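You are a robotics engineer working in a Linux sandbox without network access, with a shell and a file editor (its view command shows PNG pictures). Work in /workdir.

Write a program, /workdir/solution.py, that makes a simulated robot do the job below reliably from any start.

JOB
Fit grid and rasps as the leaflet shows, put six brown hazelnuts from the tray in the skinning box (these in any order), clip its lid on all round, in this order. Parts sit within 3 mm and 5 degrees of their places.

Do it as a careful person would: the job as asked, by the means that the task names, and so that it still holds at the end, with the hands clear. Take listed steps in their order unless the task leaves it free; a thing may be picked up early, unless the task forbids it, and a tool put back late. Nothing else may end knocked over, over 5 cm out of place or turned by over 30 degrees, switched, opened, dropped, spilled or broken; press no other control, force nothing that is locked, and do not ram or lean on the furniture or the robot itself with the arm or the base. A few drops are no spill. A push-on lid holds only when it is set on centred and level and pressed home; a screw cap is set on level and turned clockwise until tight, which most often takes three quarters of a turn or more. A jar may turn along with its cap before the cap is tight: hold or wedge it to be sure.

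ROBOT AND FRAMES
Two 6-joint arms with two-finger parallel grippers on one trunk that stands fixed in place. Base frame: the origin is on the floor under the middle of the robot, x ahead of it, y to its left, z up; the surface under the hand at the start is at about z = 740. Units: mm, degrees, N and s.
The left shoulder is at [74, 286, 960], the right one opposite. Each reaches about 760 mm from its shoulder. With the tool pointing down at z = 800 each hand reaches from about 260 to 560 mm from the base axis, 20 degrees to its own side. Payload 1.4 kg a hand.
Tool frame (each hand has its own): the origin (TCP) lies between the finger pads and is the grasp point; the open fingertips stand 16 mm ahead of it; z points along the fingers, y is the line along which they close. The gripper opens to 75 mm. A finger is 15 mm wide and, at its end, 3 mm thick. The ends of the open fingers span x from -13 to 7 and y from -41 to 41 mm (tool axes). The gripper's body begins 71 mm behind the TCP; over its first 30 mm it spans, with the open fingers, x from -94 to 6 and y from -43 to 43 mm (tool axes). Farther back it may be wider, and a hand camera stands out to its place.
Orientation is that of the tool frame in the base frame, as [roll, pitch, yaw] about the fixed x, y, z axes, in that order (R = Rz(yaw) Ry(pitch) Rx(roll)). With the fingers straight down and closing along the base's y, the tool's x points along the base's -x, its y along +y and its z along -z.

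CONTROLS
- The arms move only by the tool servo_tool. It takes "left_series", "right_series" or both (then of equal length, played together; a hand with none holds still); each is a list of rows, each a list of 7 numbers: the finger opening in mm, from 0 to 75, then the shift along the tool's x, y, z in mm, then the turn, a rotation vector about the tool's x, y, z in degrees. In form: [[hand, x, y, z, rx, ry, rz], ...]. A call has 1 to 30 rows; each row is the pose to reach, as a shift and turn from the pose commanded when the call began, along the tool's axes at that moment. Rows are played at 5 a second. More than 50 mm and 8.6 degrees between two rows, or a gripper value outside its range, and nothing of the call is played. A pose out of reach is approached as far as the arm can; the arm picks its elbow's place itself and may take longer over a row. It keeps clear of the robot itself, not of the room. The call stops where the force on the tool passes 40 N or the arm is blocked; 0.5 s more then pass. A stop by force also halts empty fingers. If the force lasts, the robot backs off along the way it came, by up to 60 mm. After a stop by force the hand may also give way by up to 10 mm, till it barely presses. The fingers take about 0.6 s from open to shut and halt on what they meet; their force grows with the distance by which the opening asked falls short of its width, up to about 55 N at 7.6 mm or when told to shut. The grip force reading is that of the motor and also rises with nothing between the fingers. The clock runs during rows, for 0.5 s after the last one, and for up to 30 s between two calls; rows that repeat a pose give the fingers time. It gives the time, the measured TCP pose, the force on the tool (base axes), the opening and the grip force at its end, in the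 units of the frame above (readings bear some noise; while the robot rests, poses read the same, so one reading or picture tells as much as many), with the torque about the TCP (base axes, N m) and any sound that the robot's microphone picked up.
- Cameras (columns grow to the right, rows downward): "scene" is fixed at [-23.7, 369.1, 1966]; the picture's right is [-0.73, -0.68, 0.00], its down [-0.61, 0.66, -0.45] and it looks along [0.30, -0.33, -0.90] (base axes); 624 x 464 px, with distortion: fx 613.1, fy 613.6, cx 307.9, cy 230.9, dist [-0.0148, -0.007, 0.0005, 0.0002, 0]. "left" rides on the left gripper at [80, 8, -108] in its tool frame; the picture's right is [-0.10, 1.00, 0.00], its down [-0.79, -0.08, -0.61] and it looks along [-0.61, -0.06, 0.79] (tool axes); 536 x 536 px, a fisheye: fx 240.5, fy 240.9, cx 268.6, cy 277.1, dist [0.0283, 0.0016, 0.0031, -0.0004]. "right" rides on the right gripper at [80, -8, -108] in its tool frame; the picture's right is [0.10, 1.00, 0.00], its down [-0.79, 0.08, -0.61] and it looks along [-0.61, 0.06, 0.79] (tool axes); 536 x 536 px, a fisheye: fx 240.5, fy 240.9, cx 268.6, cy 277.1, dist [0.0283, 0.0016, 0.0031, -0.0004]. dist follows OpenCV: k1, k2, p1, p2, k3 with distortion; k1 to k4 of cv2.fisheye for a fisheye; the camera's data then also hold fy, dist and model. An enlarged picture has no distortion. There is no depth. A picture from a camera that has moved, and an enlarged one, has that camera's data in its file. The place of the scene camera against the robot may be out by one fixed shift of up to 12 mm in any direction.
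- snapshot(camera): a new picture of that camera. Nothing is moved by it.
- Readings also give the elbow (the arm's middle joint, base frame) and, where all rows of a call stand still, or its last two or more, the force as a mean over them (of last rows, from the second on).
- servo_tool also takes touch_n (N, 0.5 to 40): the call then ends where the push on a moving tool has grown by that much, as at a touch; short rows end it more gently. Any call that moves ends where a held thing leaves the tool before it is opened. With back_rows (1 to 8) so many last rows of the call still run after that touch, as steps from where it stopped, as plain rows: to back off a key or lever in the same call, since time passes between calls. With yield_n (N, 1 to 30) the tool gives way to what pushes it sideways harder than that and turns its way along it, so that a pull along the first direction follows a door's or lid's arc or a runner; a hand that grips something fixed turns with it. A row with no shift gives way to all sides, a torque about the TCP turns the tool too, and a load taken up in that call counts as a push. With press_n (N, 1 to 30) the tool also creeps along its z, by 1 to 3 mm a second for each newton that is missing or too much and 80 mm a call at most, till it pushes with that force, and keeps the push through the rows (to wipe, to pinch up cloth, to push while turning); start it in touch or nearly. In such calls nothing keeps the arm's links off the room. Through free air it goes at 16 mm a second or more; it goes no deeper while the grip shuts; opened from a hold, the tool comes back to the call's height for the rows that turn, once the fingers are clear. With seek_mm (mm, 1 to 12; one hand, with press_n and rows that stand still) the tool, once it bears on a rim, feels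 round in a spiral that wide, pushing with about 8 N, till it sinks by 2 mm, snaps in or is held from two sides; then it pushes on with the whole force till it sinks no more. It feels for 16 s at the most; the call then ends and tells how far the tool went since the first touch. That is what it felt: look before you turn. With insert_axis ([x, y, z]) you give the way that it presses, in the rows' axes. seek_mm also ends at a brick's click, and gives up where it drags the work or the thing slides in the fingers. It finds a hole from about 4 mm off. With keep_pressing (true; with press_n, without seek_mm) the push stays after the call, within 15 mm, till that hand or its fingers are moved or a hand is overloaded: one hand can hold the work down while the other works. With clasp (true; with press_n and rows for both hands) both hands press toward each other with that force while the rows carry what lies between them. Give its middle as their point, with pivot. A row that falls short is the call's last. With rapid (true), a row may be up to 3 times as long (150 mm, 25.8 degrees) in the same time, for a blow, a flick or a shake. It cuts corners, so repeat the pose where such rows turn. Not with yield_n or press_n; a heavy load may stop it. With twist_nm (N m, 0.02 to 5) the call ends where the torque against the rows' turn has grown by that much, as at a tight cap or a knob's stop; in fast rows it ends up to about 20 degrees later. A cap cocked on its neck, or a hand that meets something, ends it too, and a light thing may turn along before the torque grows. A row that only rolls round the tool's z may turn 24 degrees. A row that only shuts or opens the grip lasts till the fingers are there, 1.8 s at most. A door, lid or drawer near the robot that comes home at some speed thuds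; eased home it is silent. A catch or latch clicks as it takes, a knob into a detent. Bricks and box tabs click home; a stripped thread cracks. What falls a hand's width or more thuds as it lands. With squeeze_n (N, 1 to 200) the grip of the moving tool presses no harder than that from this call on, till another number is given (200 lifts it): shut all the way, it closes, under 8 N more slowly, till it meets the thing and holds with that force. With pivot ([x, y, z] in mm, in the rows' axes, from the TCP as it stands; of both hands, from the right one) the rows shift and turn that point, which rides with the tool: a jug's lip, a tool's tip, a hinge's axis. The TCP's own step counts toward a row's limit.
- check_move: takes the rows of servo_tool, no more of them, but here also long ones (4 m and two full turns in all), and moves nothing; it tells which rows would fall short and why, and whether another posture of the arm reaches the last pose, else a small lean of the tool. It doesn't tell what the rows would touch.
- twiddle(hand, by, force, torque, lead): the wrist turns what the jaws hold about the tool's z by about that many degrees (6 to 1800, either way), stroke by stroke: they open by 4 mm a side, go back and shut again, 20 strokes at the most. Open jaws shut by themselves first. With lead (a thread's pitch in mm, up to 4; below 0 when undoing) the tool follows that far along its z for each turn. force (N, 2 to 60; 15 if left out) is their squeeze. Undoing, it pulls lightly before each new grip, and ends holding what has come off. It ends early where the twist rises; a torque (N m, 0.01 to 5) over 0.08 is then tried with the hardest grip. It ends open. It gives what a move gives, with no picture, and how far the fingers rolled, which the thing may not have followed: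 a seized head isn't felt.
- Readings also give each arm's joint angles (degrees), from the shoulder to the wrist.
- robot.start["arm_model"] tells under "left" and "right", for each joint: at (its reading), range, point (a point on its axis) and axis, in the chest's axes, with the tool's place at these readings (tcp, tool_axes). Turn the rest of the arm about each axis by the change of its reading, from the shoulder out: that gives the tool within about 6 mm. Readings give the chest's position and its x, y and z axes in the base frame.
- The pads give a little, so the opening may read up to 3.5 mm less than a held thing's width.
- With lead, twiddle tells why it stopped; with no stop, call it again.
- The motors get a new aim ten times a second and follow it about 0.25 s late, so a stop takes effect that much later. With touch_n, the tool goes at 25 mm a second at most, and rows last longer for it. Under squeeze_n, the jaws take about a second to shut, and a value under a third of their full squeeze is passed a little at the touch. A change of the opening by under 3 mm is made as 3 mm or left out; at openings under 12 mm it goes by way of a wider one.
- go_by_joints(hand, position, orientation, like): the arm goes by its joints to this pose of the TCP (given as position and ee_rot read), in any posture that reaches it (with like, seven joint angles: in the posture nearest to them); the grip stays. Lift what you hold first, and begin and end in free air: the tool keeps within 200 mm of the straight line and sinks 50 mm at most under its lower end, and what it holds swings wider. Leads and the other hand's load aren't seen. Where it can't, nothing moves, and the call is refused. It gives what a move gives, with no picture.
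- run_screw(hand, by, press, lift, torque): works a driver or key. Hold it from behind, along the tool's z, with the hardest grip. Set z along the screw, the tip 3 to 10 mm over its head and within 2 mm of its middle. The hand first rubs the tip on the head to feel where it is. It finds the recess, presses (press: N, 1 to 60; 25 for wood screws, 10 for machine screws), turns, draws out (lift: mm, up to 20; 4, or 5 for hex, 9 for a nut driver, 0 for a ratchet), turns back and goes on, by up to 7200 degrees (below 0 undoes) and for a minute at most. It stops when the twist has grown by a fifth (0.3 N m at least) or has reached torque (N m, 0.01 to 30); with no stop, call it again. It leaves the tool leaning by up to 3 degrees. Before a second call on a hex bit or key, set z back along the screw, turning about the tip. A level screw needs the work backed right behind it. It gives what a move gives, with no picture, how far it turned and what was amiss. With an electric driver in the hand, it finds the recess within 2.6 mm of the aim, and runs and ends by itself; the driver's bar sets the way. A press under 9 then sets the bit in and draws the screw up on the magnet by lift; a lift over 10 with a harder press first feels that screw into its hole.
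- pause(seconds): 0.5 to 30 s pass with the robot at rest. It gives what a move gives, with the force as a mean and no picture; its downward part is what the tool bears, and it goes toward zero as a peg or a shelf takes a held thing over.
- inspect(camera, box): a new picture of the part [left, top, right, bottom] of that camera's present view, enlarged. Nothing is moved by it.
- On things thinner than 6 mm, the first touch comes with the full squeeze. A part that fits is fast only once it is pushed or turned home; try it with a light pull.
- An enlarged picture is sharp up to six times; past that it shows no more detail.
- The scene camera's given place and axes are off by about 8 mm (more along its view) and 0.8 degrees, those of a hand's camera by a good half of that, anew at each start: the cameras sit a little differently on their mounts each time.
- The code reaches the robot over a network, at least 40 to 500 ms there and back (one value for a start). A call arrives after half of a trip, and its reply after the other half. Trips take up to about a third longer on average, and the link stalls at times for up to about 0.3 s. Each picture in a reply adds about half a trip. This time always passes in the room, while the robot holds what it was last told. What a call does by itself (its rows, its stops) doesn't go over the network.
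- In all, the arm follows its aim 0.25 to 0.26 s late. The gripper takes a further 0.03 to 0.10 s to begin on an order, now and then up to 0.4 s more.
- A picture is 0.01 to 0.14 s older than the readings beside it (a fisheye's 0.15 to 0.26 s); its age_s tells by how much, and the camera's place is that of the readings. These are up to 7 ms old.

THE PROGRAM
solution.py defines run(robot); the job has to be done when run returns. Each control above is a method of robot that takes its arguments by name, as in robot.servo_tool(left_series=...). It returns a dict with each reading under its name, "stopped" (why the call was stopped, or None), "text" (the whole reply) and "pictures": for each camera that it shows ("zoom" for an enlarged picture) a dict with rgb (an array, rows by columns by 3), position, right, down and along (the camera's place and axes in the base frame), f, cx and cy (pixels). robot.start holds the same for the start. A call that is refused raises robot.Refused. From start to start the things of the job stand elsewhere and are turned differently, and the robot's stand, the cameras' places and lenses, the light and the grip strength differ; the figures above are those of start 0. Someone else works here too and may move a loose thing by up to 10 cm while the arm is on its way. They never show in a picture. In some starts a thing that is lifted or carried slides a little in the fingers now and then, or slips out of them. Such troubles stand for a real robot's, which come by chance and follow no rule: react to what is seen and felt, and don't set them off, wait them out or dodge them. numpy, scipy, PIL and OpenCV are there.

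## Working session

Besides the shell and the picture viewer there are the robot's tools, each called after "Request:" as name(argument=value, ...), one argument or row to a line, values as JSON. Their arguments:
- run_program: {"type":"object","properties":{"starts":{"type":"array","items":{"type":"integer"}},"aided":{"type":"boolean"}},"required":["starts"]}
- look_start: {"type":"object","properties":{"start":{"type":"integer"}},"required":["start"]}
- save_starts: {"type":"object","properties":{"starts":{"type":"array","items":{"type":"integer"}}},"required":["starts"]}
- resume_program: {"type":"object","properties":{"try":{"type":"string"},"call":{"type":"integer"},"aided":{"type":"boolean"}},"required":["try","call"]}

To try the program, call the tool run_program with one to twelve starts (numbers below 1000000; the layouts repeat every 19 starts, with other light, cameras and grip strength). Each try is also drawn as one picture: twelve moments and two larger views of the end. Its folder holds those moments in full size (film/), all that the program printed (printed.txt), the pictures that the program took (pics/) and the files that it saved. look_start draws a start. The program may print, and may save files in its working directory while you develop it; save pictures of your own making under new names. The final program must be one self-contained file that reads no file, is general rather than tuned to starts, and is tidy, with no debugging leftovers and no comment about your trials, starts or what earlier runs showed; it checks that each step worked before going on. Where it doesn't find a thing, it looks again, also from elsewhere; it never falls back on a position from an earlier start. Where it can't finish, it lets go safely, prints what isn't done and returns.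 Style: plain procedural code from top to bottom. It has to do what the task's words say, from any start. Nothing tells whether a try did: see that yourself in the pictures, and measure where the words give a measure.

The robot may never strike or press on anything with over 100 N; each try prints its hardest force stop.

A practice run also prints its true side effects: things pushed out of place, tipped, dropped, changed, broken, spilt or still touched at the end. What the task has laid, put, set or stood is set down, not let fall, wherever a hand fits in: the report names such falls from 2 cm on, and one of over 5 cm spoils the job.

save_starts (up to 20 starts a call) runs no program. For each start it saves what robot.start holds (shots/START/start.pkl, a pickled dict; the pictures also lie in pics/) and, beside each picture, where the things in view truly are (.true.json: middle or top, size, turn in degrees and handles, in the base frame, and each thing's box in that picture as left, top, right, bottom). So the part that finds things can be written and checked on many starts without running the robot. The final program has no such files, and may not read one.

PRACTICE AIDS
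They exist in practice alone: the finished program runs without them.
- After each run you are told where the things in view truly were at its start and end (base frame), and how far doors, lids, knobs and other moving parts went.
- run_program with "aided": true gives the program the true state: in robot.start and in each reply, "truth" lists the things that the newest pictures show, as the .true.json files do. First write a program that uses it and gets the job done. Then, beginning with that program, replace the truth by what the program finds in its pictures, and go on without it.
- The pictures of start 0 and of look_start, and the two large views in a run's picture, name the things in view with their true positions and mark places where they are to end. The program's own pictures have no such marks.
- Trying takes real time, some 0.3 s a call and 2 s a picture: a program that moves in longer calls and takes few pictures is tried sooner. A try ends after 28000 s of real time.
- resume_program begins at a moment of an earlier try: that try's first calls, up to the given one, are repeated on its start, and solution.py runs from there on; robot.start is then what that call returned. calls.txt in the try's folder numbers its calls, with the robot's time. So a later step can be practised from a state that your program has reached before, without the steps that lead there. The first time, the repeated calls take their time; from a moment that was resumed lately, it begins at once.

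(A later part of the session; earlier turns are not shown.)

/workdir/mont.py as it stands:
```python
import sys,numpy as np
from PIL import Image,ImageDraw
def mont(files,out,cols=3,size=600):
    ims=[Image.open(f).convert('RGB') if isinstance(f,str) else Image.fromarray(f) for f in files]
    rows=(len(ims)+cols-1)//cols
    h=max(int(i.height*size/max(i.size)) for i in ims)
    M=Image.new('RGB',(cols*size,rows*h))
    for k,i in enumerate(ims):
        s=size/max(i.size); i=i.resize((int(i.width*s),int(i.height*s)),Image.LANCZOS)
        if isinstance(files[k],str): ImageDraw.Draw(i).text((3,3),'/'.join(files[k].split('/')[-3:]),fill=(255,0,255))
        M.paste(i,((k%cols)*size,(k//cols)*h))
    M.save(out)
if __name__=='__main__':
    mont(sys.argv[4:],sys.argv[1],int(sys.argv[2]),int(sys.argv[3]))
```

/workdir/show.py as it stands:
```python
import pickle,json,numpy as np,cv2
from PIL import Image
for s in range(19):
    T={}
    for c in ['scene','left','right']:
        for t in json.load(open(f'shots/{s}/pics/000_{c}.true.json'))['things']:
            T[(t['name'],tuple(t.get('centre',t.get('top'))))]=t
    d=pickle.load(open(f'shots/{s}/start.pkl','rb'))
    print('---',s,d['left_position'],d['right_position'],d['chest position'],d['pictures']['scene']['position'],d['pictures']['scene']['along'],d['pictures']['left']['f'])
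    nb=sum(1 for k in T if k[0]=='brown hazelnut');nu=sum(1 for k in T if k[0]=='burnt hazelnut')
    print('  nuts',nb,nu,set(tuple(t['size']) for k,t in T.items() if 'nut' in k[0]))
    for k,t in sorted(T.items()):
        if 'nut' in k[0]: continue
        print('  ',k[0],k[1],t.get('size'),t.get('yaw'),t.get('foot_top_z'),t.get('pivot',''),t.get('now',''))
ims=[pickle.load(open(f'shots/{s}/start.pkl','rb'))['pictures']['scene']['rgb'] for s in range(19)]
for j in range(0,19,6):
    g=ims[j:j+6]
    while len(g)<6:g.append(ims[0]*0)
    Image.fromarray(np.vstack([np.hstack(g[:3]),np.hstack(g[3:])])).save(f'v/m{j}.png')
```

```bash
cd /workdir; cat src/b_models.py src/c_vision.py; cat dev/util.py
```

```text
# ------------------------------------------------------------------ shapes of the parts (mm)

def block(xs, ys, zs):
    return np.array(list(itertools.product(xs, ys, zs)), float)


def ring(a, b, radius, z, n=4):
    """Corners of a rectangle with half sides a and b and rounded corners, at height z."""
    return np.array([(sx * (a - radius + radius * np.cos(t)), sy * (b - radius + radius * np.sin(t)), z)
                     for sx in (1, -1) for sy in (1, -1) for t in np.linspace(0, np.pi / 2, n + 1)])


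def faces_of(corners):
    return np.unique(ConvexHull(corners).equations.round(6), axis=0)


def make_model(colour, solids, lines=(), piece=10.0):
    """A shape made of convex solids, its edges cut into short pieces. Lines are edges seen through it."""
    rows = []
    edges = [(np.array(a, float), np.array(b, float), UP * 0, UP * 0) for a, b in lines]
    for corners in solids:
        hull = ConvexHull(corners)
        for i, k in itertools.product(range(len(hull.simplices)), range(3)):
            j = hull.neighbors[i, k]
            if j > i and hull.equations[i, :3] @ hull.equations[j, :3] < 0.9999:
                a, b = corners[np.delete(hull.simplices[i], k)]
                edges.append((a, b, hull.equations[i, :3], hull.equations[j, :3]))
    for a, b, first, second in edges:
        n = max(1, round(norm(b - a) / piece))
        if norm(b - a) > 3:
            rows += [(a + (b - a) * (k + 0.5) / n, (b - a) / (2 * n), first, second) for k in range(n)]
    middle, half, first, second = np.array(rows).transpose(1, 0, 2)
    return dict(colour=colour, middle=middle, half=half, first=first, second=second, clear=bool(lines),
                solids=solids, faces=[faces_of(s) for s in solids], corners=np.vstack(solids))


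def grid_model():
    bars = [block((-63, 63), (y - 1.5, y + 1.5), (11.4, 12)) for y in range(-49, 50, 7)]
    ties = [block((x - 2, x + 2), (-50.5, 50.5), (11.4, 12)) for x in (-61, -30.5, 0, 30.5, 61)]
    post = np.vstack([ring(6.6, 6.6, 6.6, 12, 3), ring(6.6, 6.6, 6.6, 47.3, 3), ring(5.6, 5.6, 5.6, 48.3, 3)])
    model = make_model("teal", bars + ties + [post], piece=14.0)
    return dict(model, rough=make_model("teal", [block((-63, 63), (-50.5, 50.5), (9, 12)), post]))


def rasp_model():
    plate = np.vstack([block((-2, 2), (-51, 51), (2.5, 56)), block((-2, 2), (-48.5, 48.5), (0,))])
    return make_model("orange", [plate, block((2, 22), (-2, 2), (30, 56))], piece=7.0)


def flap_corners(half_width):
    """A clip's outer face in its hinge's frame: x points away from the hinge, y along it."""
    return np.vstack([block((0, 19.6), (-half_width, half_width), (0.6, 1)),
                      block((28.7,), (12 - half_width, half_width - 12), (0.6, 1))])


HINGES = [(spin(z=90 * k) @ shift((90, 60)[k % 2], 0, 6), (28, 45)[k % 2]) for k in range(4)]


def lid_model(angles=(0, 0, 0, 0)):
    flaps = [apply(hinge @ spin(y=angle), flap_corners(half)) for (hinge, half), angle in zip(HINGES, angles)]
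    handle = np.vstack([ring(30, 7, 3, 10.2, 2), ring(30, 7, 3, 31, 2), ring(29.1, 6.1, 2.1, 33.1, 2),
                        ring(27, 4, 0.3, 34, 2)])
    return make_model("teal", flaps + [handle])


def mirrored(lines):
    return [(np.multiply(a, m), np.multiply(b, m)) for a, b in lines
            for m in ((1, 1, 1), (-1, 1, 1), (1, -1, 1), (-1, -1, 1))]


def box_model():
    lines = []
    for inset, z in ((2.0, 68.9), (1.7, 4.2)):
        lines += [((0, 55 - inset, z), (76, 55 - inset, z)), ((85 - inset, 0, z), (85 - inset, 46, z))]
    body = np.vstack([ring(85, 55, 7, 1.5, 3), ring(85, 55, 7, 69.5, 3)])
    lugs = [block((85 * s, 90.7 * s), (-20.8, 20.8), (60.4, 64.2)) for s in (1, -1)]
    lugs += [block((-33.8, 33.8), (55 * s, 60.7 * s), (60.4, 64.2)) for s in (1, -1)]
    return make_model("milky", [body] + lugs, mirrored(lines))


MODELS = dict(grid=grid_model(), rasp=rasp_model(), lid=lid_model(), box=box_model())


# ------------------------------------------------------------------ fitting a shape to a picture

def project(picture, points):
    """Pixels of points given in the camera's frame."""
    x, y, z = np.moveaxis(np.asarray(points, float), -1, 0)
    if picture.get("model") == "fisheye":
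        radius = np.hypot(x, y) + 1e-9
        angle = np.arctan2(radius, z)
        scale = angle * np.polyval([*picture["dist"][::-1], 1], angle ** 2) / radius
    else:
        scale = 1 / np.maximum(z, 1e-3)
    return np.stack([x * scale * picture["f"] + picture["cx"],
                     y * scale * picture.get("fy", picture["f"]) + picture["cy"]], -1)


def in_picture(picture, pixels, margin=3):
    height, width = picture["rgb"].shape[:2]
    inside = np.all((pixels > margin) & (pixels < (width - 1 - margin, height - 1 - margin)), axis=-1)
    if picture.get("model") == "fisheye":
        inside &= norm(pixels - (picture["cx"], picture["cy"]), axis=-1) < 0.485 * width - margin
    return inside


def sample(image, pixels):
    flat = pixels.reshape(pixels.shape[0], -1, 2).astype(np.float32)
    values = cv2.remap(image, flat, None, cv2.INTER_LINEAR, borderMode=cv2.BORDER_REPLICATE)
    return values.reshape(pixels.shape[:-1] + image.shape[2:])


def ramp(value, low, high):
    return np.clip((value - low) / (high - low), 0, 1)


def likeness(rgb, colour):
    """How much each pixel has the given colour, from 0 to 1."""
    r, g, b = np.moveaxis(rgb.astype(np.float32) + 4, -1, 0)
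    if colour == "teal":
        return ramp(np.minimum(g, b) / r, 1.15, 1.4)
    if colour == "orange":
        return ramp(b / r, 0.46, 0.32) * ramp(g / r, 0.76, 0.66) * ramp(r, 50, 90)
    if colour == "dark":
        return ramp(np.maximum(r, b), 130, 90) * ramp(abs(r - b), 45, 25)
    return ramp(b / r, 0.45, 1.0)


def blocked(eye, points, solids, reach=1.0):
    """Whether the rays from the eye to the points (times reach) pass through one of the solids."""
    hit = np.zeros(len(points), bool)
    for faces in solids:
        rate = (points - eye) @ faces[:, :3].T
        at = -(faces[:, :3] @ eye + faces[:, 3]) / np.where(rate == 0, 1e-12, rate)
        enter = np.where(rate < 0, at, 0).max(1)
        leave = np.where(rate >= 0, at, reach).min(1)
        hit |= enter < np.minimum(leave, reach)
    return hit


def visible_edges(picture, model, T, screens=(), outline_only=False):
    """The pieces of edge that the camera sees of a model at pose T. Screens are solids in the camera's frame."""
    eye = inv(T)[:3, 3]
    middle, half, first, second = (model[key] for key in ("middle", "half", "first", "second"))
    ray = middle - eye
    facing = [(normal * ray).sum(1) < 0 for normal in (first, second)]
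    out = unit(np.cross(half, ray))
    out[(out * (first + second)).sum(1) < 0] *= -1
    outline = facing[0] != facing[1]
    inner = (facing[0] | facing[1]) & (outline | ((first * second).sum(1) < 0.5))
    for end in (-0.7, 0.7):
        at = middle + end * half
        outline[outline] = ~blocked(eye, (at + 0.8 * out)[outline], model["faces"], 9.0)
        if not outline_only and not model["clear"]:
            inner[inner] = ~blocked(eye, (at + 0.2 * (first + second))[inner], model["faces"])
    keep = outline if outline_only else outline | inner | ~first.any(1)
    keep = keep & in_picture(picture, project(picture, apply(T, middle)), 5)
    for end in (-1, 1):
        keep[keep] = ~blocked(np.zeros(3), apply(T, (middle + end * half)[keep]), screens)
    middle, half, out = middle[keep], half[keep], out[keep]
    pixel = project(picture, apply(T, middle))
    along = (project(picture, apply(T, middle + half)) - project(picture, apply(T, middle - half))) / 2
    across = unit(along[:, ::-1] * (1, -1))
    scale = ((project(picture, apply(T, middle + out)) - pixel) * across).sum(1)
    motion = np.stack([project(picture, apply(T @ step_pose(0.01 * v), middle)) - pixel for v in np.eye(6)], -1) * 100
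    return dict(pixel=pixel, along=along, across=across * np.sign(scale)[:, None], scale=abs(scale),
                motion=motion, outline=outline[keep], index=np.flatnonzero(keep))


def edge_candidates(picture, model, edges, reach):
    """For each piece, the offsets (pixels) and strengths of the four best steps in colour across it."""
    offsets = np.arange(-reach - 3, reach + 3.1, 0.5)
    spots = (edges["pixel"][:, None, None] + offsets[:, None, None] * edges["across"][:, None, None]
             + np.linspace(-0.7, 0.7, 9)[:, None] * edges["along"][:, None, None])
    profile = sample(picture["float"], spots).mean(2)
    slope = profile[:, 7:-3] + profile[:, 6:-4] - profile[:, 4:-6] - profile[:, 3:-7]
    strength = norm(slope, axis=2) / 3
    weight = strength / (strength + 4)
    like = likeness(profile, model["colour"])
    inside, outside = like[:, :-10], like[:, 10:]
    if model["clear"]:
        weight *= np.where(edges["outline"][:, None], 0.6 + 0.4 * ramp(inside - outside, 0, 0.1), 0.6)
    else:
        weight *= np.where(edges["outline"][:, None], 0.05 + 0.3 * inside + 0.65 * ramp(inside - outside, 0, 0.6),
                           0.5 * np.minimum(inside, outside))
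    before, here, after = strength[:, :-2], strength[:, 1:-1], strength[:, 2:]
    weight = weight[:, 1:-1] * ((here > before) & (here >= after) & (here > 1.0))
    place = offsets[6:-6] + 0.25 * (after - before) / np.maximum(2 * here - before - after, 1e-6)
    best = np.argsort(-weight, axis=1)[:, :4]
    return np.clip(np.take_along_axis(place, best, 1), -99, 99), np.take_along_axis(weight, best, 1)


def refine(picture, model, T, screens=(), reaches=(4.0, 2.0, 1.2), spread=(6, 6, 6, 4, 4, 4)):
    """Pulls a pose (model to camera) onto the picture's edges. Gives it, its information and the share found."""
    start, prior = T, np.diag(1 / np.square(spread, dtype=float))
    for reach in reaches:
        edges = visible_edges(picture, model, T, screens)
        if len(edges["pixel"]) < 8:
            return dict(T=T, information=prior * 0, share=0.0, count=0)
        scale = np.median(edges["scale"])
        place, weight = edge_candidates(picture, model, edges, max(2, round(reach * scale)))
        J = np.einsum("nij,ni->nj", edges["motion"], edges["across"])
        step, gone = np.zeros(6), step_of(inv(start) @ T)
        for width in np.geomspace(max(0.6 * reach * scale, 1.0), max(0.25 * reach * scale, 0.8), 6):
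            miss = place - (J @ step)[:, None]
            vote = weight * np.exp(-0.5 * (miss / width) ** 2)
            trust = vote.sum(1) / (vote.sum(1) + 0.15)
            pull = (vote * miss).sum(1) / (vote.sum(1) + 1e-9)
            information = J.T @ (J * trust[:, None]) / width ** 2
            step += np.linalg.solve(information + prior, J.T @ (trust * pull) / width ** 2 - prior @ (gone + step))
        T = T @ step_pose(step)
    found = vote.max(1) > 0.12
    counted = edges["outline"] | model["clear"]
    return dict(T=T, information=information, share=found[counted].sum() / max(counted.sum(), 12),
                count=int(found[counted].sum()), edges=edges, found=found, pull=pull)


def search(picture, model, T, spread, screens=(), rounds=(12.0, 6.0, 3.0)):
    """Moves a pose within the spread (six columns of steps) till its outline encloses the model's colour."""
    random, model = np.random.default_rng(0), model.get("rough", model)
    like = picture.setdefault(model["colour"], likeness(cv2.blur(picture["rgb"], (3, 3)), model["colour"]))
    mean, cover, score = np.zeros(6), np.eye(6), -1.0
    for blur in rounds:
        here = mean
        edges = visible_edges(picture, model, T @ step_pose(spread @ here), screens, True)
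        if len(edges["pixel"]) < 8:
            return T, -1.0
        size = max(1.0, blur * np.median(edges["scale"]) / 2)
        soft = cv2.GaussianBlur(like, (0, 0), size * 0.8)
        for _ in range(4):
            tries = random.multivariate_normal(mean, cover, 400)
            spots = edges["pixel"] + np.einsum("nij,kj->kni", edges["motion"] @ spread, tries - here)
            gain = sample(soft, spots - size * edges["across"]) - sample(soft, spots + size * edges["across"])
            scores = gain.mean(1) - 0.003 * (tries ** 2).sum(1)
            best = tries[np.argsort(-scores)[:30]]
            mean, cover, score = best.mean(0), 0.7 * np.cov(best.T) + 0.3 * cover, scores.max()
    return T @ step_pose(spread @ mean), score

import pickle,glob,sys,numpy as np,cv2
sys.path.insert(0,'/workdir')
from mont import mont
def logs(run): return [dict(pickle.load(open(f,'rb')),i=int(f[-7:-4]),run=run) for f in sorted(glob.glob(f'/workdir/runs/{run}/log*.pkl'))]
def lab(im,s):
    im=np.ascontiguousarray(im).copy();cv2.putText(im,str(s),(4,18),0,0.6,(255,0,255),2);return im
def ruler(o,x0,y0,k,step=5):
    o=np.ascontiguousarray(o)
    for x in range(int(np.ceil(x0)),int(x0+o.shape[1]/k)):
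        u=int(round((x-x0)*k));cv2.line(o,(u,0),(u,12 if x%step==0 else 5),(255,0,0),1)
        if x%step==0 and (k>8 or x%10==0): cv2.putText(o,str(x),(u-10,26),0,0.4,(255,0,0),1)
    for y in range(int(np.ceil(y0)),int(y0+o.shape[0]/k)):
        u=int(round((y-y0)*k));cv2.line(o,(0,u),(12 if y%step==0 else 5,u),(255,0,0),1)
        if y%step==0 and (k>8 or y%10==0): cv2.putText(o,str(y),(14,u+4),0,0.4,(255,0,0),1)
    for x in range(int(np.ceil(x0/step))*step,int(x0+o.shape[1]/k),step):
        for y in range(int(np.ceil(y0/step))*step,int(y0+o.shape[0]/k),step):
            cv2.circle(o,(int(round((x-x0)*k)),int(round((y-y0)*k))),1,(255,0,0),-1)
    return o
def rect(p,O,ex,ey,x0,y0,w,h,k,T=None):
    from base import proj
    xs,ys=np.meshgrid(x0+np.arange(int(w*k))/k,y0+np.arange(int(h*k))/k)
    X=np.array(O)+xs.reshape(-1,1)*ex+ys.reshape(-1,1)*ey
    uv=proj(p,X,T).astype(np.float32).reshape(*xs.shape,2)
    return ruler(cv2.remap(p['rgb'],uv[...,0],uv[...,1],cv2.INTER_CUBIC),x0,y0,k)
def tru(L,name):
    out=[]
    for l in L:
        for t in l['truth']:
            if t['name']==name and not any(np.linalg.norm(np.subtract(t['centre'],o['centre']))<5 for o in out): out.append(t)
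    return out
def load_src(names=None):
    import types
    m=types.ModuleType('sol')
    for f in sorted(glob.glob('/workdir/src/*.py')):
        exec(compile(open(f).read(),f,'exec'),m.__dict__)
    return m
def draw_fit(s,p,fits,k=1.5):
    im=cv2.resize(p['rgb'],None,fx=k,fy=k,interpolation=cv2.INTER_CUBIC)
    for f in fits:
        if 'edges' not in f: continue
        e=f['edges']
        for u,a,ok,o in zip(e['pixel'],e['along'],f['found'],e['outline']):
            A=((u-.6*a+.5)*k-.5)*16;B=((u+.6*a+.5)*k-.5)*16
            cv2.line(im,tuple(A.astype(int)),tuple(B.astype(int)),((0,160,0) if o else (0,0,255)) if ok else (255,0,0),1,cv2.LINE_AA,4)
    return im
```

```bash
cd /workdir; cat dev/t3.py dev/fing.py; cat dev/e3.py; python3 show.py
```

```text
from util import *
import base
from scipy.optimize import least_squares
s=load_src();np.set_printoptions(precision=2,suppress=True,linewidth=190)
def joints(h,q):
    B=np.array([60,300*s.SIDE[h],960.]);R1=s.turn(z=q[0]);y=R1[:,1]
    R2=R1@s.turn(y=q[1]);R4=R2@s.turn(y=q[2]-90);R5=R4@s.turn(y=q[3]-90);R6=R5@s.turn(x=q[4]);R7=R6@s.turn(z=q[5])
    p2=B+R1@[20,0,0];p4=p2+R2@[0,0,264];p5=p4+R4@[245,0,60];w=p5+R5@[0,0,-74]
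    return [B,p2,p4,p5,w,w],[s.UP,y,y,y,R5[:,0],R6[:,2]],[R1,R2,R4,R5,R6,R7]
def basis(o,kinds):
    P,A,R=joints(o['h'],o['q']);G=o['G'];t=G[:3,3];Rt=G[:3,:3]
    rot=lambda p,a:np.r_[Rt.T@np.cross(a,t-p)*np.pi/180,Rt.T@a]
    tr=lambda a:np.r_[Rt.T@a,0,0,0]
    J=[rot(p,a) for p,a in zip(P,A)]
    masses=[(1,1.2,(P[1]+P[2])/2),(2,.85,(P[2]+P[3])/2+R[2]@[0,0,25]),(3,.46,P[3]+R[3]@[50,0,-55]),(4,.35,P[4]),(5,.7,P[4]+R[5]@[0,0,-70])]
    tau=[sum(m*9.81e-3*np.cross(c-P[j],-s.UP)@A[j] for k,m,c in masses if k>=j) for j in range(6)]
    o['tau']=np.array(tau);o['J']=np.array(J).T
    cols=[j*3 for j in J]
    if 'g' in kinds: cols+=[J[j]*tau[j]*[0,.3,.3,1,1][j] for j in (1,2,3,4)]
    if 'b' in kinds: cols+=[J[j]*np.tanh(tau[j]/.03)*.5 for j in (3,4)]
    if 's' in kinds: cols+=[J[j]*(o['q'][j]-[0,40,70,50,0,0][j])/50 for j in range(6)]
    if 'c' in kinds: cols+=[J[j]*f(np.radians(o['q'][j])) for j in range(6) for f in (np.sin,np.cos)]
    if 'f' in kinds: cols+=[J[j]*(o['q']-base.ik(o['h'],o['cmd']))[j] for j in range(6)]
    if 'm' in kinds: cols+=[tr(a)*20 for a in np.eye(3)]
    if 'r' in kinds: cols+=[rot(P[0],a)*2 for a in np.eye(3)[:2]]
    if 'l' in kinds: cols+=[tr(s.unit(P[j+1]-P[j]))*3 for j in (0,1,2,3)]
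    if 'a' in kinds: cols+=[c for j in range(5) for a in R[j].T for c in (tr(a)*2,rot(P[j],a)*.5)]
    return np.array(cols).T
def adj(T):
    R=T[:3,:3];p=T[:3,3];K=np.array([[0,-p[2],p[1]],[p[2],0,-p[0]],[-p[1],p[0],0]])
    return np.block([[R,K@R*np.pi/180],[np.zeros((3,3)),R]])
def fit(run,h,kinds,show=False):
    Ws,O=pickle.load(open(f'cal_{run}.pkl','rb'));O=[o for o in O if o['h']==h and o['fs']]
    Bs=[basis(o,kinds) for o in O];nb=Bs[0].shape[1];names=list(Ws);n0=nb+6+18
    x=np.zeros(n0+6*len(O));sm=np.array([3,3,3,.5,.5,.5]);so=np.array([.4,.4,1,.1,.1,.4]);sn=np.array([1.5,1.5,1.5,.4,.4,.4])
    for it in range(8):
        H=np.eye(len(x));g=-x.copy();chi=[]
        for k,(o,B) in enumerate(zip(O,Bs)):
            sl=slice(n0+6*k,n0+6*k+6)
            G=o['G']@s.step_pose(B@x[:nb])@s.step_pose(sn*x[sl]);C=G@s.inv(o['G'])@o['C']@s.step_pose(sm*x[nb:nb+6])
            for n,f in o['fs'].items():
                j=nb+6+6*names.index(n);W=Ws[n]@s.step_pose(so*x[j:j+6])
                r=s.step_of(s.inv(W)@C@f['T'])
                J=np.zeros((6,len(x)));a=adj(s.inv(W)@G);J[:,:nb]=a@B;J[:,sl]=a*sn;J[:,nb:nb+6]=adj(s.inv(W)@C)*sm;J[:,j:j+6]=-np.diag(so)
                L=s.inv(s.inv(f['information'])*2+np.diag([.15,.15,.3,.1,.1,.05])**2)
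                c=r@L@r;L=L/(1+c/20) if it>2 else L;chi.append(c);o.setdefault('r',{})[n]=r
                H+=J.T@L@J;g-=J.T@L@r
        x+=np.linalg.solve(H,g)
    res=x[n0:].reshape(-1,6)*sn
    print(run,h,kinds.ljust(6),res.std(0),'cost %.1f %.1f'%((x[:n0]**2).sum(),(x[n0:]**2).sum()),'chi',np.percentile(chi,[50,90]))
    if show: print('    off',x[:6]*3,x[6:nb],'mount',x[nb:nb+6]*sm,'obj z',x[nb+8:n0:6])
    return O,res,x
if __name__=='__main__':
  for run in ['005_start9','005_start2','005_start17']:
    for h in s.SIDE:
        for k in ['','g','gb','gbs','gbf','gbm','gbl','gbcma']: fit(run,h,k,k=='gb')
from util import *
import base
from scipy.optimize import least_squares
s=load_src();np.set_printoptions(precision=2,suppress=True,linewidth=190)
# polyline points (x,y,z) of the +y finger: outer front edge and inner far edge
P0=np.array([[6.5,2.4,13],[6.5,6.8,-9],[6.0,21,-51],[-6,0,16],[-31,0.7,-8],[-50,3,-24]],float)
SEG=[(0,1,1),(1,2,1),(3,4,-1),(4,5,-1)]
def model(P,gap):
    rows=[]
    for k in (1,-1):
        for i,j,o in SEG:
            a,b=[(P[m]+[0,gap/2,0])*[1,k,1] for m in (i,j)];n=8
            rows+=[(a+(b-a)*(t+.5)/n,(b-a)/(2*n),np.array([0,k*o,0.])) for t in range(n)]
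    return np.array(rows).transpose(1,0,2)
G=[]
for run in ['005_start9','005_start2','005_start17']:
    L=[l for l in logs(run) if l['tag']=='fingers']
    for h in s.SIDE:
        V=[l for l in L if l['cam']==h]
        for l in V: l['pic']['float']=l['pic']['rgb'].astype(np.float32)
        G.append(dict(V=V,h=h,M=s.inv(V[0][h+'T'])@base.camT(V[0]['pic']),x=np.zeros(6),run=run))
def hull(gap):
    o=[]
    for k in (1,-1):
        lo=[(5,0,16),(5,2,16),(-6,0,16),(-6,2,16),(6.5,0,13),(6.5,2.4,13),(6.5,.7,-9),(6.5,6.8,-9),(-31,.7,-8),(-31,5,-9)]
        up=lo[6:]+[(6,21,-51),(6,2.5,-51),(-50,3,-24),(-50,21,-51),(-50,3,-51)]
        o+=[(np.array(c)+[0,gap/2,0])*[1,k,1] for c in (lo,up)]
    return s.make_model('dark',o,piece=5.)
for g in G:
    l=g['V'][1];m=hull(l[g['h']+'gap'])
    T,sc=s.search(l['pic'],m,s.inv(g['M']),np.diag([3,3,3,.4,.4,.4]),rounds=(5,2.5))
    f=s.refine(l['pic'],m,T,spread=(3,3,3,.4,.4,.4));g['x']=s.step_of(s.inv(g['M'])@s.inv(f['T']));print(g['x'],sc,f['share'])
P=P0.copy()
for reach in (12,8,5,4):
    obs=[]
    for gi,g in enumerate(G):
        T=s.inv(g['M']@s.step_pose(g['x']))
        for l in g['V']:
            p=l['pic'];mid,half,out=model(P,l[g['h']+'gap']);pr=lambda X:s.project(p,s.apply(T,X))
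            u=pr(mid);al=(pr(mid+half)-pr(mid-half))/2;ac=s.unit(al[:,::-1]*(1,-1));ac*=np.sign(((pr(mid+out)-u)*ac).sum(1))[:,None]
            pl,w=s.edge_candidates(p,dict(colour='dark',clear=False),dict(pixel=u,along=al,across=ac,outline=np.ones(len(u),bool)),reach)
            ok=(w[:,0]>.5)&s.in_picture(p,u,15)
            obs.append((gi,l,ok,u+ac*pl[:,:1],ac))
    def res(x):
        Q=x[:18].reshape(6,3);r=[]
        for gi,l,ok,u,ac in obs:
            g=G[gi];T=s.inv(g['M']@s.step_pose(x[18+6*gi:24+6*gi]))
            r.append((((s.project(l['pic'],s.apply(T,model(Q,l[g['h']+'gap'])[0]))-u)*ac).sum(1)*ok))
        sg=np.array([[.05,5,.01],[1,5,2],[.5,5,.01],[3,5,.01],[5,5,5],[5,5,.01]])
        return np.r_[np.concatenate(r),((Q-P0)/sg).ravel(),(x[18:].reshape(-1,6)/[3,3,3,.3,.3,.3]).ravel()]
    r=least_squares(res,np.r_[P.ravel(),np.concatenate([g['x'] for g in G])],loss='soft_l1',max_nfev=15)
    P=r.x[:18].reshape(6,3)
    for gi,g in enumerate(G): g['x']=r.x[18+6*gi:24+6*gi]
R=r.fun[:64*len(obs)].reshape(-1,64)
print(P,R.std(),R.mean(0),R.std(1))
for g in G: print(g['run'],g['h'],g['x'])
ims=[]
for g in G:
    l=g['V'][2];T=s.inv(g['M']@s.step_pose(g['x']))
    ims.append(rect(l['pic'],[6.5,0,0],np.array([0,1,0]),np.array([0,0,1]),-12,0,24,20,13,T=s.inv(T)))
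cv2.imwrite('../v/a.png',np.hstack(ims)[:,:,::-1])
LIM=np.array([[-140,140],[-85,115],[20,172],[-85,85],[-85,85],[-115,115]])
def ok(h,T):
    q=ik(h,T)
    return q is not None and np.all(q>LIM[:,0]) and np.all(q<LIM[:,1])
def run(robot):
    begin(robot)
    rng=np.random.default_rng(1)
    tr={t['name']:np.array(t['centre']) for t in S['truth'] if 'centre' in t}
    park={h:pose([260,420*SIDE[h],980],rz(30*SIDE[h])@DOWN) for h in SIDE}
    for h in ['right','left']: move(h,park[h])
    for h,names in [('left',['skinning box lid','grid','skinning box','skinning box']),('right',['skinning box','grid'])]:
        for k in range(26):
            while True:
                X=tr[rng.choice(names)]+[rng.uniform(-70,10),rng.uniform(-70,70),0];X[2]=rng.uniform(860,940)
                az=np.degrees(np.arctan2(X[1]-300*SIDE[h],X[0]-60))
                T=pose(X,rz(az)@ry(-rng.uniform(0,35))@rx(rng.uniform(-20,20)*(k%3>0))@rz(rng.uniform(-110,110))@DOWN)
                if all(ok(h,P) for P in line(S[h,'cmd'],T)): break
            move(h,T,rest=2)
            snap(h,'cal')
            if k in (0,1):
                for d in ([1,1,1,1,1,1],[-1,-1,-1,-1,-1,-1]):
                    move(h,fk(h,ik(h,T)+np.array(d)*[2,2,-2,4,4,6]));move(h,T,rest=2);snap(h,'rep')
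                for g in (75,40,8):
                    move(h,T,gap=g,rest=4);zoom_at(h,(S[h,'T']@[0,0,-15,1])[:3],65,'fingers')
                S[h,'open']=75
        move(h,park[h])
--- 0 [270.5, 34.3, 974.7] [316.6, -237.2, 1024.3] [0.0, 0.1, 960.1] [ -23.7  369.1 1966. ] [ 0.303  -0.3269 -0.8952] 240.5
  nuts 6 2 {(17.0, 16.0, 16.0)}
   grid (281.0, 40.0, 764.0) [126.0, 101.0, 48.0] -85.0 [740.0, 788.0]  
   rasp plate (471.0, -179.0, 776.0) [24.0, 102.0, 56.0] -110.0 [748.0, 804.0]  
   rasp plate (491.0, -122.0, 776.0) [24.0, 102.0, 56.0] -110.0 [748.0, 804.0]  
   skinning box (437.0, 41.0, 775.0) [181.0, 121.0, 70.0] -90.0 [740.0, 810.0]  
   skinning box inside (437.0, 41.0, 755.0) [136.0, 104.0] -90.0 None  
   skinning box lid (464.0, 268.0, 757.0) [179.0, 119.0, 34.0] -174.0 [740.0, 774.0]  
   skinning box right clip (361.0, 257.0, 746.0) None None None [372.0, 258.0, 746.0] 0.0
   tray (322.0, -203.0, 748.0) [180.0, 150.0, 16.0] -90.0 [740.0, 756.0]  
--- 1 [263.8, 68.1, 974.3] [324.9, -224.7, 1015.8] [0.3, 0.2, 959.9] [  66.3  691.8 1402. ] [ 0.2595 -0.7    -0.6653] 240.5
  nuts 6 2 {(17.0, 16.0, 16.0)}
   grid (296.0, 96.0, 764.0) [126.0, 101.0, 48.0] -172.0 [740.0, 788.0]  
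   rasp plate (482.0, -162.0, 776.0) [24.0, 102.0, 56.0] -90.0 [748.0, 804.0]  
   rasp plate (482.0, -102.0, 776.0) [24.0, 102.0, 56.0] -90.0 [748.0, 804.0]  
   skinning box (485.0, 71.0, 775.0) [181.0, 121.0, 70.0] -88.0 [740.0, 810.0]  
   skinning box back clip (325.0, 284.0, 746.0) None None None [334.0, 290.0, 746.0] 0.0
   skinning box inside (485.0, 71.0, 755.0) [136.0, 104.0] -88.0 None  
   skinning box lid (389.0, 319.0, 757.0) [179.0, 119.0, 34.0] 118.0 [740.0, 774.0]  
   tray (305.0, -142.0, 748.0) [180.0, 150.0, 16.0] -85.0 [740.0, 756.0]  
--- 2 [317.3, 101.9, 975.2] [327.7, -220.5, 999.0] [-0.1, 0.1, 960.0] [  72.8  724.7 1412.8] [ 0.2676 -0.6893 -0.6732] 240.5
  nuts 6 2 {(17.0, 16.0, 16.0)}
   grid (330.0, 64.0, 764.0) [126.0, 101.0, 48.0] -102.0 [740.0, 788.0]  
   rasp plate (532.0, -182.0, 776.0) [24.0, 102.0, 56.0] -88.0 [748.0, 804.0]  
   rasp plate (555.0, -237.0, 776.0) [24.0, 102.0, 56.0] 79.0 [748.0, 804.0]  
   skinning box (503.0, 54.0, 775.0) [181.0, 121.0, 70.0] 77.0 [740.0, 810.0]  
   skinning box inside (503.0, 54.0, 755.0) [136.0, 104.0] 77.0 None  
   skinning box left clip (435.0, 206.0, 746.0) None None None [431.0, 216.0, 746.0] 0.0
   skinning box lid (398.0, 302.0, 757.0) [179.0, 119.0, 34.0] 111.0 [740.0, 774.0]  
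   tray (353.0, -185.0, 748.0) [180.0, 150.0, 16.0] -92.0 [740.0, 756.0]  
--- 3 [264.7, 67.1, 974.4] [283.8, -174.7, 1027.5] [0.2, 0.0, 960.1] [ 277.1 -743.9 1424.6] [ 0.1776  0.7316 -0.6582] 240.5
  nuts 6 2 {(17.0, 16.0, 16.0)}
   grid (415.0, 7.0, 764.0) [126.0, 101.0, 48.0] 3.0 [740.0, 788.0]  
   rasp plate (622.0, -336.0, 749.0) [24.0, 102.0, 56.0] 119.0 [723.0, 774.0]  
   rasp plate (643.0, -199.0, 768.0) [24.0, 102.0, 56.0] 2.0 [740.0, 796.0]  
   skinning box (578.0, -32.0, 775.0) [181.0, 121.0, 70.0] -82.0 [740.0, 810.0]  
   skinning box inside (578.0, -32.0, 755.0) [136.0, 104.0] -82.0 None  
   skinning box lid (528.0, 199.0, 757.0) [179.0, 119.0, 34.0] -119.0 [740.0, 774.0]  
   skinning box right clip (479.0, 108.0, 746.0) None None None [484.0, 117.0, 746.0] 0.0
   tray (392.0, -173.0, 748.0) [180.0, 150.0, 16.0] 103.0 [740.0, 756.0]  
--- 4 [292.8, 411.1, 972.4] [218.3, -504.6, 1006.3] [0.1, -0.1, 959.9] [ 282.9 -656.  1576.4] [ 0.2489  0.5997 -0.7605] 240.5
  nuts 6 0 {(17.0, 16.0, 16.0)}
   grid (388.0, 24.0, 764.0) [126.0, 101.0, 48.0] 58.0 [740.0, 788.0]  
   rasp plate (561.0, -183.0, 776.0) [24.0, 102.0, 56.0] -112.0 [748.0, 804.0]  
   rasp plate (631.0, -283.0, 768.0) [24.0, 102.0, 56.0] 8.0 [740.0, 796.0]  
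   skinning box (583.0, -22.0, 775.0) [181.0, 121.0, 70.0] -87.0 [740.0, 810.0]  
   skinning box back clip (412.0, 316.0, 746.0) None None None [420.0, 308.0, 746.0] 0.0
   skinning box front clip (511.0, 207.0, 746.0) None None None [504.0, 215.0, 746.0] 0.0
   skinning box inside (583.0, -22.0, 755.0) [136.0, 104.0] -87.0 None  
   skinning box left clip (385.0, 192.0, 746.0) None None None [393.0, 200.0, 746.0] 0.0
   skinning box lid (462.0, 262.0, 757.0) [179.0, 119.0, 34.0] 42.0 [740.0, 774.0]  
   skinning box right clip (538.0, 331.0, 746.0) None None None [530.0, 324.0, 746.0] 0.0
--- 5 [292.8, 414.8, 971.0] [319.3, -231.6, 973.8] [-0.0, -0.0, 960.0] [ 261.9  166.2 1746.9] [ 0.1902 -0.2545 -0.9482] 240.5
  nuts 6 2 {(17.0, 16.0, 16.0)}
   grid (442.0, 63.0, 764.0) [126.0, 101.0, 48.0] -143.0 [740.0, 788.0]  
   rasp plate (649.0, -188.0, 768.0) [24.0, 102.0, 56.0] 93.0 [740.0, 796.0]  
   rasp plate (650.0, -285.0, 776.0) [24.0, 102.0, 56.0] -86.0 [748.0, 804.0]  
   skinning box (609.0, -21.0, 775.0) [181.0, 121.0, 70.0] -94.0 [740.0, 810.0]  
   skinning box front clip (495.0, 351.0, 746.0) None None None [500.0, 341.0, 746.0] 0.0
   skinning box inside (609.0, -21.0, 755.0) [136.0, 104.0] -94.0 None  
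   skinning box lid (525.0, 284.0, 757.0) [179.0, 119.0, 34.0] -156.0 [740.0, 774.0]  
   tray (475.0, -234.0, 748.0) [180.0, 150.0, 16.0] 5.0 [740.0, 756.0]  
--- 6 [270.9, 26.6, 974.1] [273.4, -283.1, 1004.3] [-0.2, 0.0, 960.0] [-270.6  864.6 1493.1] [ 0.4792 -0.7081 -0.5186] 240.5
  nuts 6 2 {(17.0, 16.0, 16.0)}
   grid (285.0, -59.0, 764.0) [126.0, 101.0, 48.0] -176.0 [740.0, 788.0]  
   rasp plate (464.0, -190.0, 768.0) [24.0, 102.0, 56.0] 111.0 [740.0, 796.0]  
   rasp plate (475.0, -320.0, 768.0) [24.0, 102.0, 56.0] 88.0 [740.0, 796.0]  
   skinning box (438.0, -22.0, 775.0) [181.0, 121.0, 70.0] -95.0 [740.0, 810.0]  
   skinning box inside (438.0, -22.0, 755.0) [136.0, 104.0] -95.0 None  
   skinning box lid (420.0, 217.0, 757.0) [179.0, 119.0, 34.0] -125.0 [740.0, 774.0]  
   skinning box right clip (360.0, 132.0, 746.0) None None None [366.0, 141.0, 746.0] 0.0
   tray (300.0, -236.0, 748.0) [180.0, 150.0, 16.0] -90.0 [740.0, 756.0]  
--- 7 [273.0, -8.6, 975.5] [306.7, -310.1, 975.0] [0.0, -0.1, 959.8] [  22.2  399.9 2011.6] [ 0.2144 -0.3583 -0.9086] 240.5
  nuts 6 2 {(17.0, 16.0, 16.0)}
   grid (334.0, 91.0, 764.0) [126.0, 101.0, 48.0] -24.0 [740.0, 788.0]  
   plate rack (498.0, -249.0, 759.0) [110.0, 80.0, 38.0] -113.0 [740.0, 778.0]  
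   rasp plate (281.0, -78.0, 768.0) [24.0, 102.0, 56.0] -14.0 [740.0, 796.0]  
   rasp plate (487.0, -275.0, 776.0) [24.0, 102.0, 56.0] -113.0 [748.0, 804.0]  
   skinning box (435.0, -76.0, 775.0) [181.0, 121.0, 70.0] -1.0 [740.0, 810.0]  
   skinning box inside (435.0, -76.0, 755.0) [136.0, 104.0] -1.0 None  
   skinning box lid (382.0, 259.0, 757.0) [179.0, 119.0, 34.0] -14.0 [740.0, 774.0]  
   tray (307.0, -254.0, 748.0) [180.0, 150.0, 16.0] -86.0 [740.0, 756.0]  
--- 8 [269.5, -44.0, 976.0] [301.9, -367.6, 1002.9] [0.1, -0.0, 959.9] [  66.9 -188.2 1687.8] [ 0.256   0.0763 -0.9636] 240.5
  nuts 6 2 {(17.0, 16.0, 16.0)}
   grid (288.0, -99.0, 764.0) [126.0, 101.0, 48.0] -105.0 [740.0, 788.0]  
   rasp plate (465.0, -223.0, 768.0) [24.0, 102.0, 56.0] -81.0 [740.0, 796.0]  
   rasp plate (474.0, -330.0, 776.0) [24.0, 102.0, 56.0] -88.0 [748.0, 804.0]  
   skinning box (463.0, -83.0, 775.0) [181.0, 121.0, 70.0] 74.0 [740.0, 810.0]  
   skinning box inside (463.0, -83.0, 755.0) [136.0, 104.0] 74.0 None  
   skinning box lid (328.0, 214.0, 757.0) [179.0, 119.0, 34.0] -120.0 [740.0, 774.0]  
   skinning box right clip (277.0, 124.0, 746.0) None None None [282.0, 134.0, 746.0] 0.0
   tray (299.0, -308.0, 748.0) [180.0, 150.0, 16.0] -88.0 [740.0, 756.0]  
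--- 9 [274.4, -1.6, 969.9] [265.3, -292.3, 1012.7] [-0.2, 0.0, 960.1] [ 181.   717.  1103.7] [ 0.2316 -0.916  -0.3275] 240.5
  nuts 6 1 {(17.0, 16.0, 16.0)}
   grid (343.0, -80.0, 764.0) [126.0, 101.0, 48.0] -86.0 [740.0, 788.0]  
   rasp plate (515.0, -249.0, 776.0) [24.0, 102.0, 56.0] -86.0 [748.0, 804.0]  
   rasp plate (520.0, -309.0, 776.0) [24.0, 102.0, 56.0] -86.0 [748.0, 804.0]  
   skinning box (506.0, -85.0, 775.0) [181.0, 121.0, 70.0] -79.0 [740.0, 810.0]  
   skinning box back clip (340.0, 173.0, 746.0) None None None [350.0, 169.0, 746.0] 0.0
   skinning box inside (506.0, -85.0, 755.0) [136.0, 104.0] -79.0 None  
   skinning box left clip (375.0, 51.0, 746.0) None None None [379.0, 61.0, 746.0] 0.0
   skinning box lid (409.0, 149.0, 757.0) [179.0, 119.0, 34.0] 71.0 [740.0, 774.0]  
   tray (356.0, -306.0, 748.0) [180.0, 150.0, 16.0] -92.0 [740.0, 756.0]  
--- 10 [295.7, 154.2, 975.0] [264.0, -69.7, 975.0] [0.1, -0.1, 960.1] [ -26.9  703.  1414.6] [ 0.3603 -0.6448 -0.6741] 240.5
  nuts 6 2 {(17.0, 16.0, 16.0)}
   grid (353.0, 195.0, 764.0) [126.0, 101.0, 48.0] 100.0 [740.0, 788.0]  
   rasp plate (403.0, 90.0, 768.0) [24.0, 102.0, 56.0] 86.0 [740.0, 796.0]  
   rasp plate (504.0, -52.0, 776.0) [24.0, 102.0, 56.0] 45.0 [748.0, 804.0]  
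   skinning box (537.0, 106.0, 775.0) [181.0, 121.0, 70.0] -90.0 [740.0, 810.0]  
   skinning box back clip (362.0, 308.0, 746.0) None None None [366.0, 319.0, 746.0] 0.0
   skinning box inside (537.0, 106.0, 755.0) [136.0, 104.0] -90.0 None  
   skinning box lid (390.0, 377.0, 757.0) [179.0, 119.0, 34.0] 158.0 [740.0, 774.0]  
   tray (351.0, -85.0, 748.0) [180.0, 150.0, 16.0] -95.0 [740.0, 756.0]  
--- 11 [304.8, 134.5, 975.2] [318.2, -100.1, 974.6] [0.1, -0.0, 960.1] [ 259.9  813.8 1408.9] [ 0.172  -0.7428 -0.647 ] 240.5
  nuts 6 2 {(17.0, 16.0, 16.0)}
   grid (373.0, 156.0, 764.0) [126.0, 101.0, 48.0] -92.0 [740.0, 788.0]  
   plate rack (578.0, -108.0, 759.0) [110.0, 80.0, 38.0] -94.0 [740.0, 778.0]  
   rasp plate (576.0, -136.0, 776.0) [24.0, 102.0, 56.0] -94.0 [748.0, 804.0]  
   rasp plate (592.0, -6.0, 756.0) [24.0, 102.0, 56.0] -94.0 [740.0, 772.0]  
   skinning box (531.0, 155.0, 775.0) [181.0, 121.0, 70.0] -69.0 [740.0, 810.0]  
   skinning box inside (531.0, 155.0, 755.0) [136.0, 104.0] -69.0 None  
   skinning box lid (551.0, 380.0, 757.0) [179.0, 119.0, 34.0] -81.0 [740.0, 774.0]  
   tray (419.0, -88.0, 748.0) [180.0, 150.0, 16.0] -98.0 [740.0, 756.0]  
--- 12 [297.1, 405.9, 973.2] [326.3, -222.2, 975.1] [0.0, 0.0, 959.9] [ 137.  -675.9 1409.4] [ 0.3783  0.6293 -0.6789] 240.5
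  nuts 6 2 {(17.0, 16.0, 16.0)}
   grid (417.0, 54.0, 764.0) [126.0, 101.0, 48.0] -101.0 [740.0, 788.0]  
   rasp plate (607.0, -163.0, 776.0) [24.0, 102.0, 56.0] -100.0 [748.0, 804.0]  
   rasp plate (640.0, -326.0, 768.0) [24.0, 102.0, 56.0] -82.0 [740.0, 796.0]  
   skinning box (572.0, -30.0, 775.0) [181.0, 121.0, 70.0] 85.0 [740.0, 810.0]  
   skinning box inside (572.0, -30.0, 755.0) [136.0, 104.0] 85.0 None  
   skinning box lid (476.0, 251.0, 757.0) [179.0, 119.0, 34.0] 116.0 [740.0, 774.0]  
   skinning box right clip (431.0, 344.0, 746.0) None None None [436.0, 334.0, 746.0] 0.0
   tray (396.0, -225.0, 748.0) [180.0, 150.0, 16.0] -92.0 [740.0, 756.0]  
--- 13 [271.2, 34.2, 974.4] [307.5, -247.7, 974.2] [-0.1, -0.0, 960.0] [-508.8 1648.5 2020.9] [ 0.3825 -0.7461 -0.545 ] 240.5
  nuts 6 2 {(17.0, 16.0, 16.0)}
   grid (297.0, 22.0, 764.0) [126.0, 101.0, 48.0] 78.0 [740.0, 788.0]  
   rasp plate (473.0, -226.0, 776.0) [24.0, 102.0, 56.0] -100.0 [748.0, 804.0]  
   rasp plate (484.0, -167.0, 776.0) [24.0, 102.0, 56.0] -100.0 [748.0, 804.0]  
   skinning box (447.0, 30.0, 775.0) [181.0, 121.0, 70.0] -89.0 [740.0, 810.0]  
   skinning box inside (447.0, 30.0, 755.0) [136.0, 104.0] -89.0 None  
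   skinning box left clip (357.0, 192.0, 746.0) None None None [364.0, 201.0, 746.0] 0.0
   skinning box lid (419.0, 275.0, 757.0) [179.0, 119.0, 34.0] 53.0 [740.0, 774.0]  
   tray (291.0, -223.0, 748.0) [180.0, 150.0, 16.0] -173.0 [740.0, 756.0]  
--- 14 [307.8, 127.2, 1006.0] [303.6, -140.7, 975.4] [-0.1, 0.1, 959.9] [ 138.2  628.4 1559.5] [ 0.2075 -0.5349 -0.819 ] 240.5
  nuts 6 2 {(17.0, 16.0, 16.0)}
   grid (326.0, 177.0, 764.0) [126.0, 101.0, 48.0] -165.0 [740.0, 788.0]  
   plate rack (537.0, -76.0, 759.0) [110.0, 80.0, 38.0] -89.0 [740.0, 778.0]  
   rasp plate (526.0, -172.0, 768.0) [24.0, 102.0, 56.0] 74.0 [740.0, 796.0]  
   rasp plate (536.0, -44.0, 776.0) [24.0, 102.0, 56.0] -89.0 [748.0, 804.0]  
   skinning box (487.0, 126.0, 775.0) [181.0, 121.0, 70.0] -98.0 [740.0, 810.0]  
   skinning box inside (487.0, 126.0, 755.0) [136.0, 104.0] -98.0 None  
   skinning box lid (456.0, 370.0, 757.0) [179.0, 119.0, 34.0] 158.0 [740.0, 774.0]  
   tray (350.0, -85.0, 748.0) [180.0, 150.0, 16.0] -90.0 [740.0, 756.0]  
--- 15 [294.2, 157.8, 1001.8] [304.5, -134.8, 1002.7] [-0.1, -0.1, 960.0] [ -76.2  979.9 1643.6] [ 0.3254 -0.6838 -0.653 ] 240.5
  nuts 6 2 {(17.0, 16.0, 16.0)}
   grid (537.0, 314.0, 764.0) [126.0, 101.0, 48.0] 75.0 [740.0, 788.0]  
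   rasp plate (529.0, -39.0, 776.0) [24.0, 102.0, 56.0] -80.0 [748.0, 804.0]  
   rasp plate (555.0, -155.0, 768.0) [24.0, 102.0, 56.0] -79.0 [740.0, 796.0]  
   skinning box (550.0, 98.0, 775.0) [181.0, 121.0, 70.0] -91.0 [740.0, 810.0]  
   skinning box inside (550.0, 98.0, 755.0) [136.0, 104.0] -91.0 None  
   skinning box lid (348.0, 344.0, 757.0) [179.0, 119.0, 34.0] -123.0 [740.0, 774.0]  
   skinning box right clip (291.0, 258.0, 746.0) None None None [297.0, 267.0, 746.0] 0.0
   tray (357.0, -83.0, 748.0) [180.0, 150.0, 16.0] -83.0 [740.0, 756.0]  
--- 16 [320.3, 98.2, 975.1] [343.8, -194.8, 974.7] [0.0, -0.0, 959.9] [ 123.9  791.1 1387.9] [ 0.1868 -0.7535 -0.6303] 240.5
  nuts 6 2 {(17.0, 16.0, 16.0)}
   grid (290.0, 73.0, 764.0) [126.0, 101.0, 48.0] -109.0 [740.0, 788.0]  
   plate rack (469.0, -104.0, 759.0) [110.0, 80.0, 38.0] -82.0 [740.0, 778.0]  
   rasp plate (465.0, -72.0, 776.0) [24.0, 102.0, 56.0] -82.0 [748.0, 804.0]  
   rasp plate (491.0, -236.0, 768.0) [24.0, 102.0, 56.0] 113.0 [740.0, 796.0]  
   skinning box (445.0, 82.0, 775.0) [181.0, 121.0, 70.0] -92.0 [740.0, 810.0]  
   skinning box inside (445.0, 82.0, 755.0) [136.0, 104.0] -92.0 None  
   skinning box lid (437.0, 334.0, 757.0) [179.0, 119.0, 34.0] 127.0 [740.0, 774.0]  
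   tray (299.0, -127.0, 748.0) [180.0, 150.0, 16.0] -88.0 [740.0, 756.0]  
--- 17 [268.9, 49.7, 1007.7] [316.0, -234.7, 973.8] [0.2, 0.0, 959.9] [ 164.7  726.1 1322. ] [ 0.2764 -0.7837 -0.5562] 240.5
  nuts 6 2 {(17.0, 16.0, 16.0)}
   grid (376.0, -75.0, 764.0) [126.0, 101.0, 48.0] -177.0 [740.0, 788.0]  
   rasp plate (583.0, -194.0, 776.0) [24.0, 102.0, 56.0] -85.0 [748.0, 804.0]  
   rasp plate (584.0, -236.0, 776.0) [24.0, 102.0, 56.0] 100.0 [748.0, 804.0]  
   skinning box (525.0, -15.0, 775.0) [181.0, 121.0, 70.0] -86.0 [740.0, 810.0]  
   skinning box back clip (417.0, 213.0, 746.0) None None None [427.0, 218.0, 746.0] 0.0
   skinning box inside (525.0, -15.0, 755.0) [136.0, 104.0] -86.0 None  
   skinning box lid (485.0, 242.0, 757.0) [179.0, 119.0, 34.0] 113.0 [740.0, 774.0]  
   tray (427.0, -245.0, 748.0) [180.0, 150.0, 16.0] -89.0 [740.0, 756.0]  
--- 18 [300.5, 396.4, 971.5] [315.9, -236.7, 1021.5] [-0.0, 0.1, 960.0] [ -68.1 -954.7 1584.9] [ 0.4614  0.6631 -0.5894] 240.5
  nuts 6 2 {(17.0, 16.0, 16.0)}
   grid (407.0, -19.0, 764.0) [126.0, 101.0, 48.0] -111.0 [740.0, 788.0]  
   rasp plate (571.0, -193.0, 776.0) [24.0, 102.0, 56.0] -90.0 [748.0, 804.0]  
   rasp plate (630.0, -314.0, 752.0) [24.0, 102.0, 56.0] -27.0 [740.0, 764.0]  
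   skinning box (554.0, -36.0, 775.0) [181.0, 121.0, 70.0] -90.0 [740.0, 810.0]  
   skinning box front clip (437.0, 244.0, 746.0) None None None [442.0, 234.0, 746.0] 0.0
   skinning box inside (554.0, -36.0, 755.0) [136.0, 104.0] -90.0 None  
   skinning box lid (466.0, 176.0, 757.0) [179.0, 119.0, 34.0] -157.0 [740.0, 774.0]  
   tray (396.0, -236.0, 748.0) [180.0, 150.0, 16.0] -91.0 [740.0, 756.0]  
```

```bash
cd /workdir; ls shots/0 shots/0/pics; python3 mont.py v/a.png 3 620 start0/pics/000_scene.png start0/pics/000_left.png start0/pics/000_right.png
```

```text
shots/0:
pics
start.pkl

shots/0/pics:
000_left.json
000_left.png
000_left.true.json
000_right.json
000_right.png
000_right.true.json
000_scene.json
000_scene.png
000_scene.true.json
```

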